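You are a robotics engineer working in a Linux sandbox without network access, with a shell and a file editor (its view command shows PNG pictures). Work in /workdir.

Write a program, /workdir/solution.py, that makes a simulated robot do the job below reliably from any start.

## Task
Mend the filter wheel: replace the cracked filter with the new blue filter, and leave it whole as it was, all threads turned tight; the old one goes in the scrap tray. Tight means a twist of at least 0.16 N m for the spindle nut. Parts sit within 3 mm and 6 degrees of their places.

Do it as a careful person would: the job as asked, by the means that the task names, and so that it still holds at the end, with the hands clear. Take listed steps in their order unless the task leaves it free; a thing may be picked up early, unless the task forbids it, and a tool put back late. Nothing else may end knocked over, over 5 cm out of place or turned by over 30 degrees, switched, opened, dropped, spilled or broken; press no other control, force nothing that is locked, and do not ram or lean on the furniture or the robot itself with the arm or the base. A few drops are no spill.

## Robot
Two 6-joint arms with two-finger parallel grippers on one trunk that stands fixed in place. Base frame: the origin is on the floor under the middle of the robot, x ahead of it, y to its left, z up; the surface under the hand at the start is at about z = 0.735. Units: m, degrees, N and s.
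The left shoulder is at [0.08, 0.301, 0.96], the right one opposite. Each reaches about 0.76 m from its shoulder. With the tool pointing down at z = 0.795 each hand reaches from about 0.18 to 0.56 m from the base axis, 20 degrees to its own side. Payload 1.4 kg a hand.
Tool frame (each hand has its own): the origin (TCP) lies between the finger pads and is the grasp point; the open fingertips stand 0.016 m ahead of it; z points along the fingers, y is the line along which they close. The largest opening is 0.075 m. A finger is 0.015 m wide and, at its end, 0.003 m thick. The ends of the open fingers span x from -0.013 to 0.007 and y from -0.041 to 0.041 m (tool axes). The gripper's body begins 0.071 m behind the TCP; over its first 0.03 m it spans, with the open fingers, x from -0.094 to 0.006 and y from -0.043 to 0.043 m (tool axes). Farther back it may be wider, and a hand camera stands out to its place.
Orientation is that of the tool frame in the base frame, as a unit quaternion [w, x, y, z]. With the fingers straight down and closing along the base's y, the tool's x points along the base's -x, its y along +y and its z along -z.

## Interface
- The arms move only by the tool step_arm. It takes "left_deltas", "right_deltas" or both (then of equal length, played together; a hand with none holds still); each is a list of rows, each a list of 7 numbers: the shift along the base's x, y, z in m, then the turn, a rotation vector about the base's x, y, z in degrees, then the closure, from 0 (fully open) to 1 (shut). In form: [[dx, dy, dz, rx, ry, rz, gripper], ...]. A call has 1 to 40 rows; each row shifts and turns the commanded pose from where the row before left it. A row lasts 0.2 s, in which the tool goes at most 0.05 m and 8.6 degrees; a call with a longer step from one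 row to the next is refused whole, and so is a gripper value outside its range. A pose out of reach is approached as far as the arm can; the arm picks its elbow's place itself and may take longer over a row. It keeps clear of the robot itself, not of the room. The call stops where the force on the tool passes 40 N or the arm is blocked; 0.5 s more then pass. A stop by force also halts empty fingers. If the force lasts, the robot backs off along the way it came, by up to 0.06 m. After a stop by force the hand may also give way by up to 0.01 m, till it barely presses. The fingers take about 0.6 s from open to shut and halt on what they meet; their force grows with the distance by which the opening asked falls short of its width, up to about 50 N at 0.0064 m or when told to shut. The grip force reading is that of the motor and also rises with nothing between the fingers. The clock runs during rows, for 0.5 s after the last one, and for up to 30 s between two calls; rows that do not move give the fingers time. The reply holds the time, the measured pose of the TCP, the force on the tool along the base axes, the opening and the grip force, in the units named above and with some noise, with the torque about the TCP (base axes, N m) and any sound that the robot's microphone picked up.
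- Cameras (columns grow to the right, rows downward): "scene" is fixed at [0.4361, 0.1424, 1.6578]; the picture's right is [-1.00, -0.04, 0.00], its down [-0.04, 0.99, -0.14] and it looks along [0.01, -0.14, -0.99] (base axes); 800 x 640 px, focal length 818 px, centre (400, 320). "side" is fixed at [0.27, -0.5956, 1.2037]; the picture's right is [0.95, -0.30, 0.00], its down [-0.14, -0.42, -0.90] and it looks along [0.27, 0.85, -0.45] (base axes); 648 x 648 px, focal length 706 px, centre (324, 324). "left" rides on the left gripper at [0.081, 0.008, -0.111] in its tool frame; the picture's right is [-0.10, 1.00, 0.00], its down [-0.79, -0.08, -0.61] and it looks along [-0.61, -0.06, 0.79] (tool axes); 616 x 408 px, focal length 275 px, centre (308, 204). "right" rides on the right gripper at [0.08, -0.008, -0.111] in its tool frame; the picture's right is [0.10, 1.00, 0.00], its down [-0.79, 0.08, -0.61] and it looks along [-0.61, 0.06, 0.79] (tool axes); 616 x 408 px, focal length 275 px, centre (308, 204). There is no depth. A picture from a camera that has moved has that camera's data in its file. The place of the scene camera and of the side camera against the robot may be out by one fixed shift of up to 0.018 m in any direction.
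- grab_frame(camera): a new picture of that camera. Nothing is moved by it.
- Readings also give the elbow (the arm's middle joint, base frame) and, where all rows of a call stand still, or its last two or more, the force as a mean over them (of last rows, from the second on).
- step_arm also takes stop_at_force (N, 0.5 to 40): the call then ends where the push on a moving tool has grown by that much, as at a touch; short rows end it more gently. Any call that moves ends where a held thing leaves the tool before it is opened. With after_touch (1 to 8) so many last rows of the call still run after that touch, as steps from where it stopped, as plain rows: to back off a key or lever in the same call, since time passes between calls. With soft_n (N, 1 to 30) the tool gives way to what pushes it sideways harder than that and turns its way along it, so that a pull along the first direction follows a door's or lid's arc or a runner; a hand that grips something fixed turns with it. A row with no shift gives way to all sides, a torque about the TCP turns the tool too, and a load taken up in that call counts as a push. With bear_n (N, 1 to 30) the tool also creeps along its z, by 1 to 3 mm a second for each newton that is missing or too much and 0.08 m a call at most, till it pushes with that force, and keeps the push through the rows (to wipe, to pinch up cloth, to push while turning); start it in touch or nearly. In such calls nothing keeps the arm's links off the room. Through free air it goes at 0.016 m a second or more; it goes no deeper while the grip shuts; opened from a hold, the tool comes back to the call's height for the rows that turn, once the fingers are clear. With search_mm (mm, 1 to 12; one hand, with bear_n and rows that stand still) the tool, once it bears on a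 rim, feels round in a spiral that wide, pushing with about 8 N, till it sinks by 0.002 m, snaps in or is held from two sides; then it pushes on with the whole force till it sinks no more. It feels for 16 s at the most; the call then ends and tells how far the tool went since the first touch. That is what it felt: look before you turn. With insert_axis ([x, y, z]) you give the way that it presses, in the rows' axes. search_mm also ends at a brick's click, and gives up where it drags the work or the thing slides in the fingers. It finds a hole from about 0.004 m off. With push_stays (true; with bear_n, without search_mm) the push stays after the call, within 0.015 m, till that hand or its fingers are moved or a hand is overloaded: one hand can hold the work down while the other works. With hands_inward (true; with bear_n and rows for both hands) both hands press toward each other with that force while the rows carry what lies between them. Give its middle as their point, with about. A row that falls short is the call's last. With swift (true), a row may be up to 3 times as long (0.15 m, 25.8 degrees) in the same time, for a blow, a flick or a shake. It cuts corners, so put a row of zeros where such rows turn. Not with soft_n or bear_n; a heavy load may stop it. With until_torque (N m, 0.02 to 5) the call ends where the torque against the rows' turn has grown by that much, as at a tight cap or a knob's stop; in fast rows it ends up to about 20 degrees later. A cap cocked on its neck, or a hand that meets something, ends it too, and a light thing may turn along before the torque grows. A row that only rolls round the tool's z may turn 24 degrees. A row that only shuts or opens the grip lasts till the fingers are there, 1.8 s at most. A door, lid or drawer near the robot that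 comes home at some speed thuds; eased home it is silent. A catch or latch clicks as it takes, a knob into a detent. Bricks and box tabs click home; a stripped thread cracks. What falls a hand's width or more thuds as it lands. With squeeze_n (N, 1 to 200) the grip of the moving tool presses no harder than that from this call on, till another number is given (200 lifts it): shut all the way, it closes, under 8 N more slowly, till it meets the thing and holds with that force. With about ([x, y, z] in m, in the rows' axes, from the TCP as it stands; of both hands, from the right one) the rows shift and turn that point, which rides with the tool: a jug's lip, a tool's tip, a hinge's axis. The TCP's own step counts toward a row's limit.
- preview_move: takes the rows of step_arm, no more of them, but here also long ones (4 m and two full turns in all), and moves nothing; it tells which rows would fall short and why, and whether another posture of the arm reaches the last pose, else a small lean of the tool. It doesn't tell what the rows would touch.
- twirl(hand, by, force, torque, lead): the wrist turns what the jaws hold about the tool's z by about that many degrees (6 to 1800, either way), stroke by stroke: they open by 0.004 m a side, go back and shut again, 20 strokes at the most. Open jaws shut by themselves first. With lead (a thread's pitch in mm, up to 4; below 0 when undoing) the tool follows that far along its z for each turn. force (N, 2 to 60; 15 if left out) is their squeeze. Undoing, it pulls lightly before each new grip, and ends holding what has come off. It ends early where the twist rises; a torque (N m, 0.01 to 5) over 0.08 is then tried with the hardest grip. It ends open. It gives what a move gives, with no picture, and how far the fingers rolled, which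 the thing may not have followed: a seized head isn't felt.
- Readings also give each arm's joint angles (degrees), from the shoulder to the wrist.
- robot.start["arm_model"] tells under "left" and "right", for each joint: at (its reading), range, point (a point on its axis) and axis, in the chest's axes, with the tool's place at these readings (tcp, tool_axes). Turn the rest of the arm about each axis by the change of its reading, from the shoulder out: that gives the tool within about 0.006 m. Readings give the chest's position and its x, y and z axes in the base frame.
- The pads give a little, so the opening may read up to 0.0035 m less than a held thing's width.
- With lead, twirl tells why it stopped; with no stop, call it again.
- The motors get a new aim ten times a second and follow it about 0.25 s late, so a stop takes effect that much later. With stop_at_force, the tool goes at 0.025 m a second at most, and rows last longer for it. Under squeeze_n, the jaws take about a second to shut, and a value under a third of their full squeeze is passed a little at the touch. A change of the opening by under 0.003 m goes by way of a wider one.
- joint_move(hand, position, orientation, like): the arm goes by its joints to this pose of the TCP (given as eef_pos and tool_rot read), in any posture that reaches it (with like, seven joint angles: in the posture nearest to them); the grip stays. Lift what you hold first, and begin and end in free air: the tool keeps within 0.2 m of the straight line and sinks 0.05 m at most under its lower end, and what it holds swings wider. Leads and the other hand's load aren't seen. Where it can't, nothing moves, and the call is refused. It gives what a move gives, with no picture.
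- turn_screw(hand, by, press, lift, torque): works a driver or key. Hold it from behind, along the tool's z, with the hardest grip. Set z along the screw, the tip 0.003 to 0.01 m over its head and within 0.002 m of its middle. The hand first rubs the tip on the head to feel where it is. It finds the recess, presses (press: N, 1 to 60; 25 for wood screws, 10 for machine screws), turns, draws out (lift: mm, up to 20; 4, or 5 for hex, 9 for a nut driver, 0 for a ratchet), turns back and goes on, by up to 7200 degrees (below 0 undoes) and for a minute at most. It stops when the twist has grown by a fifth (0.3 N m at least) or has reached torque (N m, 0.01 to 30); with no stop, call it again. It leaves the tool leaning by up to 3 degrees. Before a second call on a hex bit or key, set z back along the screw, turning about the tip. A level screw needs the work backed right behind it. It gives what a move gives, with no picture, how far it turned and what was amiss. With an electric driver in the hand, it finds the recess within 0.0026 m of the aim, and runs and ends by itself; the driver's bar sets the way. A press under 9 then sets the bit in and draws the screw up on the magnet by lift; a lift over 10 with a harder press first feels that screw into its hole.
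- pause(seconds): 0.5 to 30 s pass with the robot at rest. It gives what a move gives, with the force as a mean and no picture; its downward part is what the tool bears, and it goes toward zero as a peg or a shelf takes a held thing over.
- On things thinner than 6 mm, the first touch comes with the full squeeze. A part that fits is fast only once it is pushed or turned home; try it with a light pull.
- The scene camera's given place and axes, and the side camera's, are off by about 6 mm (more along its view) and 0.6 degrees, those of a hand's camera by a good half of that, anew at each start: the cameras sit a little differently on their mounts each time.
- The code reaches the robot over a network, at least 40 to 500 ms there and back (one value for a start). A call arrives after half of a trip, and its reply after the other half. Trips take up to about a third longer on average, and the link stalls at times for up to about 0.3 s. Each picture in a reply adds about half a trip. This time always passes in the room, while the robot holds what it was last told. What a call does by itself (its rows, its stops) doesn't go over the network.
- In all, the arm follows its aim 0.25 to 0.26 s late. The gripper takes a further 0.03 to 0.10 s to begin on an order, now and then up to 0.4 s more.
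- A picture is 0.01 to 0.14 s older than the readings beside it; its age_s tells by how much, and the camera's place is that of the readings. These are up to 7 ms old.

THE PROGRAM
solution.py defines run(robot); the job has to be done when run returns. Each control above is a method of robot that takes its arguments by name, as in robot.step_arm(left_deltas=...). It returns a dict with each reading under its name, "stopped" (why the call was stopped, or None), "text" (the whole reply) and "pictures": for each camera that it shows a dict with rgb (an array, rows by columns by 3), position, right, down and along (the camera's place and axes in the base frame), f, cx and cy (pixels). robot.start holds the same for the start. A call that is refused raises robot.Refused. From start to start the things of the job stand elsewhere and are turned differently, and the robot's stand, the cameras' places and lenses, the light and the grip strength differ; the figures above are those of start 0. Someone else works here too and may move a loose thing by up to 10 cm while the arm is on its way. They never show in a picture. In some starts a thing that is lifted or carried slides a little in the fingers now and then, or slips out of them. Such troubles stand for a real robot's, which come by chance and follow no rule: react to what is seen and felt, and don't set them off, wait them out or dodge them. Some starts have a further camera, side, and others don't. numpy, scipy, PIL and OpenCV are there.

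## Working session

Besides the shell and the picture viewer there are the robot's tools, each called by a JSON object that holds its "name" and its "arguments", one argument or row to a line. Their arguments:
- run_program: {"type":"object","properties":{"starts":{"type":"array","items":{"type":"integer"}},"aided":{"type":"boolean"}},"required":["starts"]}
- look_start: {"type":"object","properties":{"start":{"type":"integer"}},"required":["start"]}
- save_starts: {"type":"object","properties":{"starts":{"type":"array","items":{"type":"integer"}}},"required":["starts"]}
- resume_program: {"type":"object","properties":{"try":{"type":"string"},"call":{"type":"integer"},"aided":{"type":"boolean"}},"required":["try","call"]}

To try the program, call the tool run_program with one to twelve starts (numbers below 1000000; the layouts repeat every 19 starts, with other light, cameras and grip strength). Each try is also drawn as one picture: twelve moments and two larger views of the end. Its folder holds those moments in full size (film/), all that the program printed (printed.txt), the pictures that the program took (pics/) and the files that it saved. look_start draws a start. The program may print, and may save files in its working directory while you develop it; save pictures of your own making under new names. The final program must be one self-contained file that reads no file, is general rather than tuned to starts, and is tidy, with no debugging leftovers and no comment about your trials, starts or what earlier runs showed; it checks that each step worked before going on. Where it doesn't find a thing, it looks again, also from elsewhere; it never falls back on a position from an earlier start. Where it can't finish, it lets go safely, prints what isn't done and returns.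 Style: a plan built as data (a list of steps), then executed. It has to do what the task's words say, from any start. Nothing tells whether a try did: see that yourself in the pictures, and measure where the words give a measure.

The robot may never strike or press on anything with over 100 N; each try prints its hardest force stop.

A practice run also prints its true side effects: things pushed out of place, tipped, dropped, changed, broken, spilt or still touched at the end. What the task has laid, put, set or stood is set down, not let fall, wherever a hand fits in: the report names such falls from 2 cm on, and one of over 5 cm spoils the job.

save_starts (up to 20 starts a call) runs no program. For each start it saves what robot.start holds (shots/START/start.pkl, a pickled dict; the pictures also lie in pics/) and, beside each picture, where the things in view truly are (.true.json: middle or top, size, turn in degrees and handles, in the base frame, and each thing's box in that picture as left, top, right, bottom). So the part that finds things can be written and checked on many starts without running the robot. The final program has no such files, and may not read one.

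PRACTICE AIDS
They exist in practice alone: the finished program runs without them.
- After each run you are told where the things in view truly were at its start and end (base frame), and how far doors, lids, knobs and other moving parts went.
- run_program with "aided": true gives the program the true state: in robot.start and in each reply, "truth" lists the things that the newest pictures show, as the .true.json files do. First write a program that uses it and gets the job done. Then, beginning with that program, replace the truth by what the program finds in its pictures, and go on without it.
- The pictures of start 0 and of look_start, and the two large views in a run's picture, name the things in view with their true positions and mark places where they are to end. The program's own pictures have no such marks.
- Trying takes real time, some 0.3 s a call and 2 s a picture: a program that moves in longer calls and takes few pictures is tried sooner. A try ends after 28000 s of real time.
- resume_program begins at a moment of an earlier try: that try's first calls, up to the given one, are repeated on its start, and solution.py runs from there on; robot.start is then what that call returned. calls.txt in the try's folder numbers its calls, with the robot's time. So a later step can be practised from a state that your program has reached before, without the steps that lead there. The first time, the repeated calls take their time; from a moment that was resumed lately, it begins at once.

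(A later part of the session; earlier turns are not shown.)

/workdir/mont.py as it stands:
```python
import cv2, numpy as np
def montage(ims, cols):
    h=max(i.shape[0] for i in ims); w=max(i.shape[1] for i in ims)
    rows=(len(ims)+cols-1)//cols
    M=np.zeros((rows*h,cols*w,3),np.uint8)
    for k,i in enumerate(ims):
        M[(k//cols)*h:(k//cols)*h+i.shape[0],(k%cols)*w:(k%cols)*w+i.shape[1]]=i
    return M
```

```bash
cd /workdir && grep "STEP\|PRINT" runs/049_start310/log.txt && cat st.sh && sh st.sh 049_start310 6 "." 210 | head -150
```

```text
STEP 0 survey scrap tray, new filter call 0 real 0s
STEP 1 unscrew spindle nut call 22 real 27s
STEP 2 set aside spindle nut call 276 real 580s
STEP 3 set aside belt pulley call 297 real 596s
STEP 4 set aside wheel cover call 338 real 635s
STEP 5 set aside baffle ring call 375 real 673s
STEP 6 scrap cracked filter call 411 real 714s
PRINT scrap cracked filter: the scrap tray has moved
PRINT scrap cracked filter: the scrap tray has moved
STEP 7 fit new filter call 577 real 928s
STEP 8 fit baffle ring call 614 real 961s
STEP 9 fit wheel cover call 654 real 998s
STEP 10 fit belt pulley call 721 real 1103s
STEP 11 fit spindle nut call 765 real 1147s
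STEP 12 tighten spindle nut call 814 real 1225s
STEP 13 withdraw call 1055 real 1761s
STEP end call 1056
PRINT tilted []
PRINT Done t=1338 calls=1057 pics=252
# st.sh run step [grep] [width] : compact log of one step
L=$(ls -d runs/$1* | head -1)/log.txt
awk -v s="$2" '/^STEP/{on=($2==s)} on' $L | grep -E "${3:-.}" | sed -E 's/ +/ /g; s/\[ /[/g; s/ \]/]/g; s/np.int64//; s/([0-9]\.[0-9])[0-9]([] ])/\1\2/g;s/Mz(-?[0-9]\.[0-9]) /Mz\1 /' | cut -c1-${4:-125}
STEP 6 scrap cracked filter call 411 real 714s
 choose cracked filter [0.6 -0.1]->[0.6 -0.1]: (np.float64(5.641343931009108), ('right', (10), 33)) 2.7s
 choose cracked filter [0.4 0.1]->[0.6 -0.1]: (inf, None) 2.9s
 choose cracked filter [0.4 0.1]->[0.6 -0.1]: (inf, None) 2.7s
 choose cracked filter [0.4 0.1]->[0.5 -0.1]: (inf, None) 2.5s
 choose cracked filter [0.4 0.1]->[0.6 -0.1]: (inf, None) 5.6s
 choose cracked filter [0.4 0.1]->[0.6 -0.1]: (inf, None) 8.1s
 choose cracked filter [0.4 0.1]->[0.3 -0.0]: (np.float64(4.185544562700992), ('left', (-60), 10)) 7.3s
 choose cracked filter [0.3 -0.0]->[0.6 -0.1]: (np.float64(5.790487461590985), ('right', (20), 29)) 6.1s
 choose cracked filter [0.3 -0.0]->[0.6 -0.1]: (np.float64(6.970248551870681), ('right', (-10), 37)) 7.5s
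 choose cracked filter [0.3 -0.0]->[0.5 -0.1]: (np.float64(7.279202053647926), ('right', (40), 29)) 11.3s
 choose cracked filter [0.3 -0.0]->[0.6 -0.1]: (np.float64(9.646655240295658), ('right', (60), 29)) 6.3s
 choose cracked filter [0.3 -0.0]->[0.6 -0.1]: (np.float64(9.298805771591265), ('right', (20), 41)) 3.7s
 412 t544 l jaws n1 cmd[0. 0. 0.] got[0.1 -0.6 0.7] at[-215.3 314.4 56.7] y10 l10 F[-0.9 0.2 0.5] Mz-0.0 w38.8
 413 t548 l travel n15 cmd[169.6 -327.6 57.4] got[171.7 -323.3 56.1] at[-43.5 -8.8 112.9] y-60 l10 F[-6.7 2.9 -1.1] Mz0.0 w33.7
 414 look#92 left aim
 near share0.8 n360 d[-0.6 0.6 0.2] turn[0.3 0.2 0.0]
 fit locate_seated share0.7 n41 d[0.3 -0.0 -0.6] turn[0.5 0.4 -0.]
 415 t549 l close_in n4 cmd[-0.5 -0.4 -25.6] got[-1.9 0.4 -25.6] at[-45.4 -8.4 86.8] y-60 l10 F[-7.2 3.4 0.1] Mz0.0 w33.7
 416 look#93 left aim
 near share0.8 n329 d[-0.6 -0.6 0.3] turn[0.0 -0.0 0.0]
 fit locate_seated share0.7 n42 d[0.1 -0.0 0.1] turn[0.6 0.4 0.]
 417 t551 l close_in n2 cmd[0.6 -1.5 -11.3] got[1.6 -1.5 -11.4] at[-43.1 -9.2 75.0] y-60 l10 F[-8. 3.3 0.2] Mz0.0 w33.7
 418 look#94 left aim
 near share0.8 n313 d[-0.2 -0.5 0.1] turn[-0.0 -0.0 -0.0]
 fit locate_seated share0.6 n35 d[0.0 -0.1 -0.0] turn[0.9 0.4 0.]
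 419 t553 l close_in n3 cmd[-1.3 -0.4 -10.8] got[-1.3 -1.0 -9.8] at[-44.2 -9.9 65.] y-60 l10 F[-1.4 0.3 2.1] Mz0.0 w33.7
 420 look#95 left aim
 near share0.8 n294 d[-0.1 -0.2 -0.0] turn[0.0 -0.0 0.0]
 fit locate_seated share0.6 n37 d[0.4 -0.2 -0.3] turn[0.9 0.7 0.0]
 421 t554 l close_in n3 cmd[-0.1 0.3 -8.4] got[-0.9 0.1 -9.7] at[-45. -9.4 55.4] y-60 l10 F[-6.1 3.4 0.5] Mz-0.0 w33.7
 422 look#96 left aim
 near share0.7 n272 d[-0.6 0.2 -0.6] turn[0.0 0.1 -0.1]
 fit locate_seated share0.6 n37 d[0.5 -0.0 0.] turn[1.4 0.8 -0.]
 423 t556 l jaws n1 cmd[0. 0. 0.] got[1.2 -0.1 0.8] at[-43.1 -9.8 56.8] y-60 l10 F[-1.8 -0.1 0.6] Mz0.0 w23.7
 424 look#97 left take_hold
 near share0.7 n281 d[1. 0.0 1.1] turn[-0.1 -0.1 0.0]
 fit take_hold share0.8 n29 d[0.7 -2.0 -0.9] turn[0.3 0.0 -0.]
 425 t558 l pick n6 cmd[-0.1 0.0 25.0] got[-0.9 1.2 21.8] at[-44.9 -8.7 77.6] y-60 l10 F[0. -0.4 -1.1] Mz-0.0 w23.7
 426 t561 l travel n7 cmd[-111.0 -124.5 -6.9] got[-110.0 -123.0 -4.5] at[-155. -131.7 73.1] y-60 l10 F[1. -0.4 -1.] Mz-0.0 w23.7
 427 look#98 left set_down
 belief-truth blue filter [-149.2 18.1 47.3] tilt0/0.1
 fit mind_grip share0.6 n40 d[-0.2 0.4 0.3] turn[0.1 0.1 0.]
 428 t562 l set_down n3 cmd[0.8 -0.7 -21.2] got[0.1 -0.8 -22.0] at[-154.8 -132.5 51.1] y-60 l14 F[1.9 -1.7 -0.5] Mz0.0 w23.7
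 429 t563 l feel n1 cmd[0.0 -0.0 -2.2] got[1.1 -0.2 -1.8] at[-153.6 -132.7 49.3] y-60 l14 F[-5.2 2.7 1.1] Mz0.0 w23.7
 430 t564 l feel n1 cmd[0.0 -0.0 -2.2] got[-0.0 0.4 -1.5] at[-153.6 -132.3 47.7] y-60 l14 F[-0.5 -0.4 1.2] Mz0.0 w23.7
 431 t565 l feel n1 cmd[0.0 -0.0 -2.2] got[-0.1 -0.3 -2.4] at[-153.7 -132.6 45.2] y-60 l14 F[-1.3 0.9 0.4] Mz0.0 w23.7
 432 t566 l feel n1 cmd[0.0 -0.0 -2.2] got[-0.0 -0.4 -2.1] at[-153.7 -133.1 43.1] y-60 l14 F[0.9 -0.8 1.] Mz0.0 w23.7
 433 t566 l feel n1 cmd[0.0 -0.0 -2.2] got[0.1 0.6 -2.1] at[-153.5 -132.5 40.9] y-60 l14 F[0.5 0.2 1.2] Mz0.0 w23.7
 434 t567 l feel n1 cmd[0.0 -0.0 -2.2] got[-0.2 0.2 -2.0] at[-153.8 -132.3 38.8] y-60 l14 F[0.3 -0.3 0.7] Mz-0.0 w23.7
 435 t568 l feel n1 cmd[0.0 -0.0 -2.2] got[-0.0 -0.0 -3.0] at[-153.8 -132.4 35.7] y-60 l14 F[-0.8 -0.4 0.6] Mz0.0 w23.7
 436 t569 l feel n1 cmd[0.0 -0.0 -2.2] got[-0. -0.3 -2.4] at[-153.8 -132.8 33.3] y-60 l14 F[0.1 -0.5 1.1] Mz-0.0 w23.7
 437 t570 l feel n1 cmd[0.0 -0.0 -2.2] got[-0.0 -0.1 -1.9] at[-153.8 -133.0 31.3] y-60 l14 F[-0.1 0.6 0.6] Mz0.0 w23.7
 438 t571 l feel n1 cmd[0.0 -0.0 -2.2] got[-0.5 0.2 -2.1] at[-154.3 -132.8 29.1] y-60 l14 F[-3.7 3.7 1.] Mz-0.0 w23.7
 439 t572 l feel n1 cmd[0.0 -0.0 -2.2] got[0.2 0.4 -2.0] at[-154.0 -132.4 27.0] y-60 l14 F[-2.7 1.8 1.4] Mz0.0 w23.7
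 440 t572 l feel n1 cmd[0.0 -0.0 -2.2] got[0.2 -0.5 -1.3] at[-153.8 -132.9 25.7] y-60 l14 F[-1.5 0.1 2.2] Mz-0.0 w23.7
 441 t573 l feel n1 cmd[0.0 -0.0 -2.2] got[-0.1 0.4 -0.6] at[-153.9 -132.5 25.0] y-60 l14 F[-2.7 2.8 6.8] Mz0.0 w23.7
 442 t574 l feel n1 cmd[-0.0 0.0 2.8] got[0.3 -0.2 0.7] at[-153.6 -132.7 25.8] y-60 l14 F[0.3 -1.2 2.7] Mz0.0 w23.7
 443 t575 l feel n1 cmd[0.0 -0.0 -2.2] got[-0.2 -0.1 -0.4] at[-153.8 -132.8 25.3] y-60 l14 F[-2. 2.7 5.] Mz-0.0 w23.7
 444 t576 l feel n1 cmd[0.0 -0.0 -2.2] got[0.4 0.3 -0.5] at[-153.4 -132.4 24.7] y-60 l14 F[-3.2 2.2 8.5] Mz0.0 w23.7
 445 t577 l feel n1 cmd[-0.0 0.0 3.2] got[-0.3 -0.4 0.5] at[-153.7 -132.8 25.3] y-60 l14 F[-1.2 -0.2 4.5] Mz0.0 w23.7
 446 t579 l jaws n1 cmd[0. 0. 0.] got[0.2 -0.2 0.4] at[-153.5 -133.0 25.8] y-60 l14 F[0.3 0.4 0.6] Mz0.0 w33.9
 447 t580 l let_go n6 cmd[-0.1 0.1 35.1] got[0.1 0.8 31.0] at[-153.3 -132.2 56.8] y-60 l14 F[-0.1 -0.7 -1.3] Mz0.0 w33.9
 448 look#99 left transfer
 cracked filter share0.7 n59 tries2 d[1.8 -0.0 2.0] turn[0.9 0.4 -0.0]
 choose cracked filter [0.3 -0.0]->[0.6 -0.1]: (np.float64(5.789040421705636), ('right', (20), 29)) 4.7s
 449 t587 l travel n20 cmd[-109.9 444.3 186.7] got[-110.7 438.4 190.9] at[-264.0 306.2 247.7] y0 l0 F[1.4 -0.1 -0.2] Mz0.0 w33.9
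 450 t588 r engage n1 cmd[12.0 11.7 -1.5] got[12.4 13.4 -2.2] at[-263.6 -531.7 244.3] y0 l0 F[-3.1 0.7 -1.2] Mz0.0 w75.2
 451 t589 r jaws n1 cmd[0. 0. 0.] got[1. 0.5 0.] at[-262.6 -531.2 244.3] y0 l0 F[-0.3 -0.5 -0.3] Mz-0.0 w30.5
 453 t591 r jaws n1 cmd[0. 0. 0.] got[-0.2 -0.3 0.] at[-262.8 -531.5 244.3] y0 l0 F[-1.3 -0.2 0.7] Mz0.0 w75.1
 455 t596 r travel n19 cmd[147.9 431.3 -34.2] got[148.1 430.2 -33.8] at[-114.7 -101.3 210.5] y41 l28 F[-5.9 -5.3 -1.7] Mz-0.0 w75.1
 456 look#100 right study_module
 module share0.6 n307 tries3 d[-4.1 -6.7 -14.9] turn[-1.0 2.4 0.7]
 457 t598 r travel n6 cmd[75.0 -86.3 1.1] got[75.0 -88.9 -0.1] at[-46.3 -185.9 218.6] y76 l32 F[-1.3 -0.1 -0.1] Mz-0.0 w75.1
 458 look#101 right study_module
 module share0.7 n346 tries2 d[-5.6 6.5 3.2] turn[0.9 0.6 0.6]
 459 t601 r travel n10 cmd[-141.0 161.0 -0.9] got[-144.1 168.8 1.7] at[-189.0 -19.9 219.1] y6 l32 F[-1.5 -2.7 -1.2] Mz0.0 w75.1
 460 look#102 right study_module
 module share0.7 n353 tries2 d[2.9 -4.4 4.0] turn[-0.1 -0.5 -0.6]
 461 t602 r jaws n1 cmd[0. 0. 0.] got[-0.6 0.3 -1.0] at[-190.1 -17.7 216.1] y7 l32 F[0.7 1.5 0.] Mz0.0 w34.2
 462 t605 r travel n8 cmd[32.7 -113.6 -134.5] got[36.4 -116.4 -131.5] at[-153.7 -134.1 84.6] y19 l29 F[1.3 2.1 1.4] Mz-0.0 w34.2
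 463 look#103 right aim
 cracked filter share0.5 n46 tries5 d[-3.1 1.2 -0.8] turn[0.7 0.0 0.0]
 464 t607 r close_in n4 cmd[-4.0 0.9 -27.6] got[-3.7 0.6 -28.2] at[-157.4 -133.4 56.3] y20 l29 F[-0.2 -0.3 0.4] Mz0.0 w34.2
 465 look#104 right aim
 cracked filter share0.8 n66 tries1 d[-0.6 0.1 0.4] turn[1.4 -0.3 0.0]
 466 t608 r close_in n2 cmd[-1.0 0.4 -10.9] got[-1.4 0.1 -11.1] at[-158.8 -133.3 45.2] y20 l29 F[-0.6 -0.5 0.] Mz0.0 w34.2
 467 look#105 right aim
 468 t609 r close_in n3 cmd[-0.4 0.3 -10.7] got[-1.0 1.1 -10.7] at[-159.9 -132.2 34.4] y20 l29 F[-0.1 -0.6 1.5] Mz0.0 w34.2
 469 look#106 right aim
 470 t611 r close_in n2 cmd[0.6 -0.6 -6.8] got[0.7 -0.1 -6.8] at[-159.1 -132.3 27.6] y20 l29 F[-1.5 -2.4 1.3] Mz0.0 w34.2
 471 look#107 right aim
 472 t612 r jaws n1 cmd[0. 0. 0.] got[0.2 0.3 -0.0] at[-158.8 -132.0 27.5] y20 l29 F[0. -0.7 0.] Mz-0.0 w23.8
 473 look#108 right take_hold
 fit take_hold share0.8 n50 d[-0.3 1.3 0.3] turn[0.4 -1. 0.0]
 474 t614 r pick n5 cmd[-0.0 -0.0 19.8] got[-0.5 -1.1 17.5] at[-159.3 -133.2 45.1] y20 l29 F[-1.9 -2.4 -0.4] Mz0.0 w23.8
 475 t617 r travel n11 cmd[230.6 -113.1 32.2] got[226.6 -121.6 27.6] at[67.2 -254.8 72.7] y20 l27 F[-2.3 0. -0.5] Mz-0.0 w23.9
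 476 look#109 right set_down
 belief-truth blue filter [73.9 -102.1 47.3] tilt0/0.9
 fit mind_grip share0.9 n55 d[0.1 -0.0 -0.1] turn[0.0 0.0 -0.]
 477 look#110 right set_down
 belief-truth blue filter [74.0 -102.1 47.2] tilt0/0.9
 scrap tray share0.8 n66 tries9 d[-20.8 -8.9 -16.7] turn[-1.0 2.4 0.1]
PRINT scrap cracked filter: the scrap tray has moved
 478 t620 r recover n14 cmd[-0.0 -0.0 70.0] got[2.8 -0.1 45.2] at[70.0 -254.9 117.9] y20 l29 F[0.1 0. 1.4] Mz-0.0 w23.9 | right hand out of reach, approached as far as the arm can: row 9 (row 9: the arm can't t
 479 t624 r travel n11 cmd[-227.9 112.4 -50.3] got[-230.7 118.7 -52.6] at[-160.6 -136.2 65.3] y20 l27 F[-1.9 -2.1 -1.3] Mz0.0 w23.3
 480 look#111 right set_down
 belief-truth blue filter [-153.9 16.4 39.8] tilt0/1.0
 fit mind_grip share0.1 n9 d[-0.7 0.2 -0.4] turn[-0.0 0.0 0.]
 481 t625 r set_down n2 cmd[4.5 2.0 -11.9] got[5.4 4.0 -8.6] at[-155.2 -132.1 56.6] y20 l29 F[-2.7 -2.6 0.8] Mz0.0 w23.3
 482 t626 r feel n1 cmd[0.0 0.0 -2.2] got[0.4 -0.3 -2.2] at[-154.8 -132.5 54.4] y20 l29 F[0.6 -0.2 1.2] Mz0.0 w23.3
 483 t627 r feel n1 cmd[0.0 0.0 -2.2] got[0.4 -0.0 -3.3] at[-154.4 -132.5 51.0] y20 l28 F[-2.1 -1.6 0.] Mz-0.0 w23.3
 484 t628 r feel n1 cmd[0.0 0.0 -2.2] got[-0.2 0.2 -1.8] at[-154.6 -132.3 49.2] y20 l29 F[-1.8 -0.4 0.8] Mz-0.0 w23.3
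 485 t628 r feel n1 cmd[0.0 0.0 -2.2] got[0.6 -0.0 -1.1] at[-153.9 -132.3 48.0] y19 l29 F[0.3 0.2 -0.1] Mz-0.0 w23.3
 486 t629 r feel n1 cmd[0.0 0.0 -2.2] got[0.3 -0.3 -2.6] at[-153.6 -132.6 45.4] y20 l29 F[-2.4 -1.5 0.4] Mz-0.0 w23.3
 487 t630 r feel n1 cmd[0.0 0.0 -2.2] got[-0.4 0.8 -2.2] at[-154.0 -131.8 43.1] y20 l29 F[1.1 0.5 1.3] Mz0.0 w23.3
 488 t631 r feel n1 cmd[0.0 0.0 -2.2] got[-0.2 -0.0 -3.0] at[-154.2 -131.8 40.1] y20 l29 F[0.4 0.7 0.6] Mz-0.0 w23.3
 489 t632 r feel n1 cmd[0.0 0.0 -2.2] got[0.4 -0.3 -1.6] at[-153.8 -132.1 38.4] y19 l29 F[-0.5 -0.5 0.7] Mz0.0 w23.3
 490 t633 r feel n1 cmd[0.0 0.0 -2.2] got[0.3 0.5 -2.4] at[-153.4 -131.5 36.0] y20 l29 F[0.4 0.7 2.5] Mz-0.0 w23.3
 491 t634 r feel n1 cmd[0.0 0.0 -2.2] got[-0.2 -1.0 -2.3] at[-153.7 -132.5 33.7] y20 l29 F[-1.9 -2.4 0.9] Mz-0.0 w23.3
 492 t634 r feel n1 cmd[0.0 0.0 -2.2] got[-0.2 1.0 -2.4] at[-153.9 -131.5 31.2] y20 l29 F[-4. -3.2 1.1] Mz0.0 w23.3
 493 t635 r feel n1 cmd[0.0 0.0 -2.2] got[0.1 -0.4 -1.4] at[-153.7 -131.9 29.8] y20 l29 F[-0.7 -0.7 1.3] Mz-0.0 w23.3
 494 t636 r feel n1 cmd[0.0 0.0 -2.2] got[0.0 0.2 -0.7] at[-153.6 -131.7 29.1] y20 l29 F[-0.2 0. 6.4] Mz0.0 w23.3
 495 t637 r feel n1 cmd[-0.0 -0.0 2.2] got[0.1 0.2 0.4] at[-153.4 -131.5 29.5] y19 l29 F[0.4 0.5 3.6] Mz0.0 w23.3
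 496 t638 r feel n1 cmd[0.0 0.0 -2.1] got[-0. 0.1 -0.4] at[-153.4 -131.4 29.1] y19 l29 F[-2.1 -1.6 6.5] Mz0.0 w23.3
 497 t639 r feel n1 cmd[0.0 0.0 -2.1] got[0.4 -0.6 -0.5] at[-153.0 -132.1 28.6] y20 l29 F[-5.4 -3.8 11.5] Mz-0.0 w23.3
 498 t640 r feel n1 cmd[0.0 0.0 -2.1] got[0.0 0.3 -0.3] at[-152.9 -131.8 28.2] y20 l29 F[-3.1 -2.1 11.7] Mz-0.0 w23.3
 499 t640 r feel n1 cmd[-0.0 -0.0 4.6] got[0.9 0.1 0.9] at[-152.0 -131.6 29.1] y20 l29 F[-3.8 -3.4 3.7] Mz0.0 w23.3
 500 t641 r jaws n1 cmd[0. 0. 0.] got[-0.7 -0.4 -0.3] at[-152.8 -132.0 28.8] y20 l29 F[-1. -0.2 1.2] Mz-0.0 w33.7
 501 t643 r let_go n6 cmd[-0.1 -0.0 34.7] got[0.5 -0.0 31.3] at[-152.3 -132.0 60.2] y20 l29 F[0.1 0.5 -3.3] Mz-0.0 w33.7
 502 look#112 right transfer
 cracked filter share0.7 n61 tries2 d[2.2 2.6 1.7] turn[1.2 -0.7 -0.0]
 choose cracked filter [0.5 -0.1]->[0.5 -0.1]: (np.float64(5.139191863920631), ('right', (10), 29)) 1.8s
 choose cracked filter [0.3 -0.0]->[0.5 -0.1]: (np.float64(5.243767751920528), ('right', (20), 25)) 2.2s
 503 t648 r jaws n1 cmd[0. 0. 0.] got[0.2 0.1 0.2] at[-152.1 -131.9 60.4] y20 l29 F[0.1 0.6 -2.] Mz0.0 w33.7
 504 t649 r travel n1 cmd[-2.0 0.4 22.8] got[-3.5 -0.1 21.8] at[-155.6 -132.1 82.2] y20 l25 F[3.5 4.3 -2.5] Mz-0.0 w33.7
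 505 look#113 right aim
 cracked filter share0.6 n55 tries5 d[-0.5 -0.5 -0.7] turn[0.9 -0.1 0.0]
 506 t651 r close_in n4 cmd[1.2 0.1 -25.3] got[1.3 0.2 -21.9] at[-154.3 -131.9 60.3] y20 l25 F[0.8 0.6 0.6] Mz0.0 w33.7
 507 look#114 right aim
 cracked filter share0.7 n60 tries2 d[-0.1 0.0 0.0] turn[1.0 -0.2 -0.0]
 508 t652 r close_in n2 cmd[-0.2 -0.0 -15.3] got[-0.8 0.3 -16.] at[-155.2 -131.5 44.3] y20 l25 F[0.4 0. 1.1] Mz0.0 w33.7
 509 look#115 right aim
 510 t654 r close_in n3 cmd[-1.1 0.6 -9.6] got[0.0 0.1 -10.2] at[-155.1 -131.4 34.1] y20 l25 F[-0.5 -1.1 2.2] Mz-0.0 w33.7
 511 look#116 right aim
 512 t655 r close_in n2 cmd[-1.6 0.1 -6.8] got[-2.0 0.1 -6.0] at[-157.1 -131.2 28.0] y20 l25 F[0.2 -0.4 0.5] Mz-0.0 w33.7
 513 look#117 right aim
 514 t657 r jaws n1 cmd[0. 0. 0.] got[-0.0 0.2 -0.2] at[-157.1 -131.0 27.8] y20 l25 F[2. 0.4 3.1] Mz-0.0 w23.7
 515 look#118 right take_hold
 fit take_hold share0.9 n54 d[0.3 0.1 -0.1] turn[0.4 -0.9 0.0]
```

View /workdir/runs/049_start310/film.png

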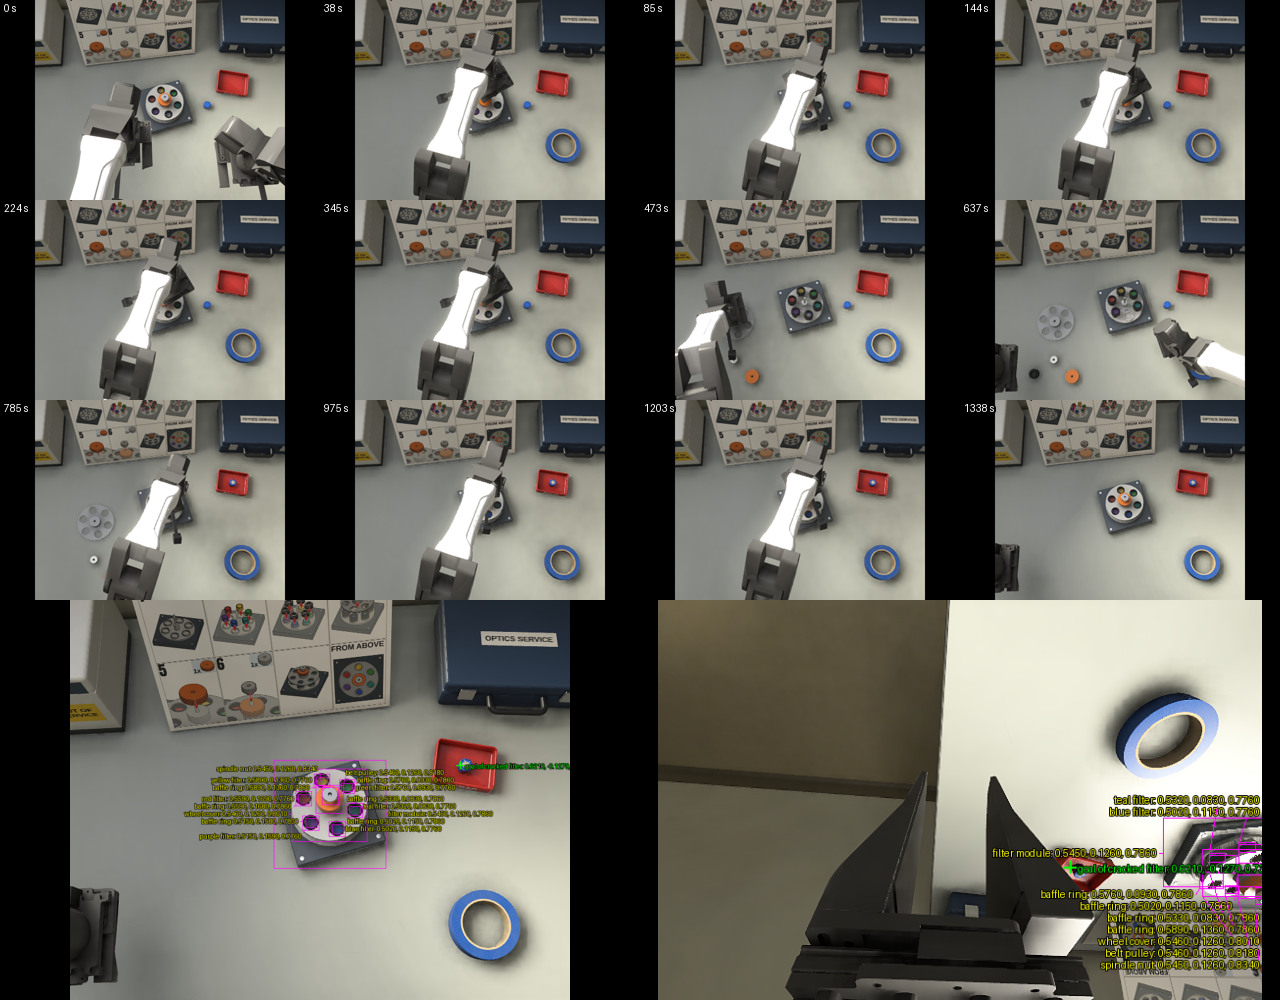

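```bash
cd /workdir && sh st.sh 049_start310 6 "travel|look#.*(set_down|transfer|right)|scrap tray|PRINT|recover|choose" 170 | sed -n '30,200p' | grep -v "aim\|take_hold"; cat show.py; ls runs/049_start310/film
```

```text
 475 t617 r travel n11 cmd[230.6 -113.1 32.2] got[226.6 -121.6 27.6] at[67.2 -254.8 72.7] y20 l27 F[-2.3 0. -0.5] Mz-0.0 w23.9
 476 look#109 right set_down
 477 look#110 right set_down
 scrap tray share0.8 n66 tries9 d[-20.8 -8.9 -16.7] turn[-1.0 2.4 0.1]
PRINT scrap cracked filter: the scrap tray has moved
 478 t620 r recover n14 cmd[-0.0 -0.0 70.0] got[2.8 -0.1 45.2] at[70.0 -254.9 117.9] y20 l29 F[0.1 0. 1.4] Mz-0.0 w23.9 | right hand out of reach, approached as far as th
 479 t624 r travel n11 cmd[-227.9 112.4 -50.3] got[-230.7 118.7 -52.6] at[-160.6 -136.2 65.3] y20 l27 F[-1.9 -2.1 -1.3] Mz0.0 w23.3
 480 look#111 right set_down
 502 look#112 right transfer
 choose cracked filter [0.5 -0.1]->[0.5 -0.1]: (np.float64(5.139191863920631), ('right', (10), 29)) 1.8s
 choose cracked filter [0.3 -0.0]->[0.5 -0.1]: (np.float64(5.243767751920528), ('right', (20), 25)) 2.2s
 504 t649 r travel n1 cmd[-2.0 0.4 22.8] got[-3.5 -0.1 21.8] at[-155.6 -132.1 82.2] y20 l25 F[3.5 4.3 -2.5] Mz-0.0 w33.7
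 517 t661 r travel n10 cmd[195.4 -129.6 31.3] got[194.6 -138.6 31.5] at[37.4 -269.3 77.7] y20 l24 F[-0.1 -0.4 -1.2] Mz-0.0 w23.7
 518 look#119 right set_down
 519 look#120 right set_down
 scrap tray share0.9 n88 tries2 d[26.2 8.1 1.5] turn[0.5 -0.3 0.2]
PRINT scrap cracked filter: the scrap tray has moved
 520 t665 r recover n14 cmd[-0.0 -0.0 70.0] got[0.2 0.7 67.0] at[37.6 -268.6 144.8] y20 l24 F[-3.7 -1.8 -1.6] Mz0.0 w23.7
 521 t668 r travel n10 cmd[-194.7 126.4 -75.6] got[-194.1 133.5 -72.3] at[-156.5 -135.1 72.4] y20 l24 F[3.5 2.8 -0.9] Mz0.0 w23.7
 522 look#121 right set_down
 540 look#122 right transfer
 choose cracked filter [0.6 -0.1]->[0.6 -0.1]: (np.float64(6.043475267241574), ('right', (10), 33)) 1.2s
 choose cracked filter [0.3 -0.0]->[0.6 -0.1]: (np.float64(5.98598537581669), ('right', (20), 33)) 1.8s
 542 t690 r travel n2 cmd[1.5 1.2 18.2] got[0.9 1.3 20.6] at[-154.9 -131.6 82.0] y20 l33 F[3. 2.8 -0.2] Mz0.0 w33.7
 555 t703 r travel n11 cmd[221.3 -117.8 31.7] got[221.4 -125.8 29.0] at[66.4 -259.2 74.7] y20 l32 F[-10.4 -3.5 -0.1] Mz-0.0 w23.6
 556 look#129 right set_down
 557 look#130 right set_down
 scrap tray share0.8 n75 tries1 d[-1.7 -1.3 0.9] turn[0.7 -0.2 -0.2]
 577 look#131 right transfer
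import sys,pickle,glob,cv2,numpy as np
from mont import *
# usage: show.py run idx,idx,.. x0 y0 x1 y1 zoom cols
run=sorted(glob.glob('runs/*'))[-1] if sys.argv[1]=='last' else sorted(glob.glob('runs/'+sys.argv[1]+'*'))[0]
S=pickle.load(open(run+'/shots.pkl','rb'))
if len(sys.argv)==2: print(' '.join(f"{i}:{s['tag']}" for i,s in enumerate(S)));sys.exit()
idx=[int(i) for i in sys.argv[2].split(',')]
x0,y0,x1,y1,z,cols=map(float,sys.argv[3:9]) if len(sys.argv)>3 else (158,0,458,280,2,3)
ims=[]
for k in idx:
    s=S[k];i=s['rgb'] if isinstance(s['rgb'],np.ndarray) else cv2.imdecode(np.frombuffer(s['rgb'],np.uint8),1)
    i=i[int(y0):int(y1),int(x0):int(x1),::-1];i=(255*(i/255.)**0.75).astype(np.uint8)
    i=cv2.resize(i,None,fx=z,fy=z,interpolation=cv2.INTER_CUBIC)
    for col,P in zip([(0,255,0),(0,255,255),(255,0,255)],s.get('marks',[])):
        for u in P: cv2.circle(i,tuple(np.round((u-[x0,y0]+.5)*z-.5).astype(int).tolist()),1,col,-1)
    cv2.putText(i,f"{k}:{s['tag']}",(4,18),0,.6,(0,255,255),2);ims.append(i)
cv2.imwrite('v/a.png',montage(ims,int(cols)))
00_0s.png
01_38s.png
02_85s.png
03_144s.png
04_224s.png
05_345s.png
06_473s.png
07_637s.png
08_785s.png
09_975s.png
10_1203s.png
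11_1338s.png
```

```bash
cd /workdir && python3 show.py 049_start310 110,111,120,121 0 0 616 408 1 2
```

```text
(no output)
```

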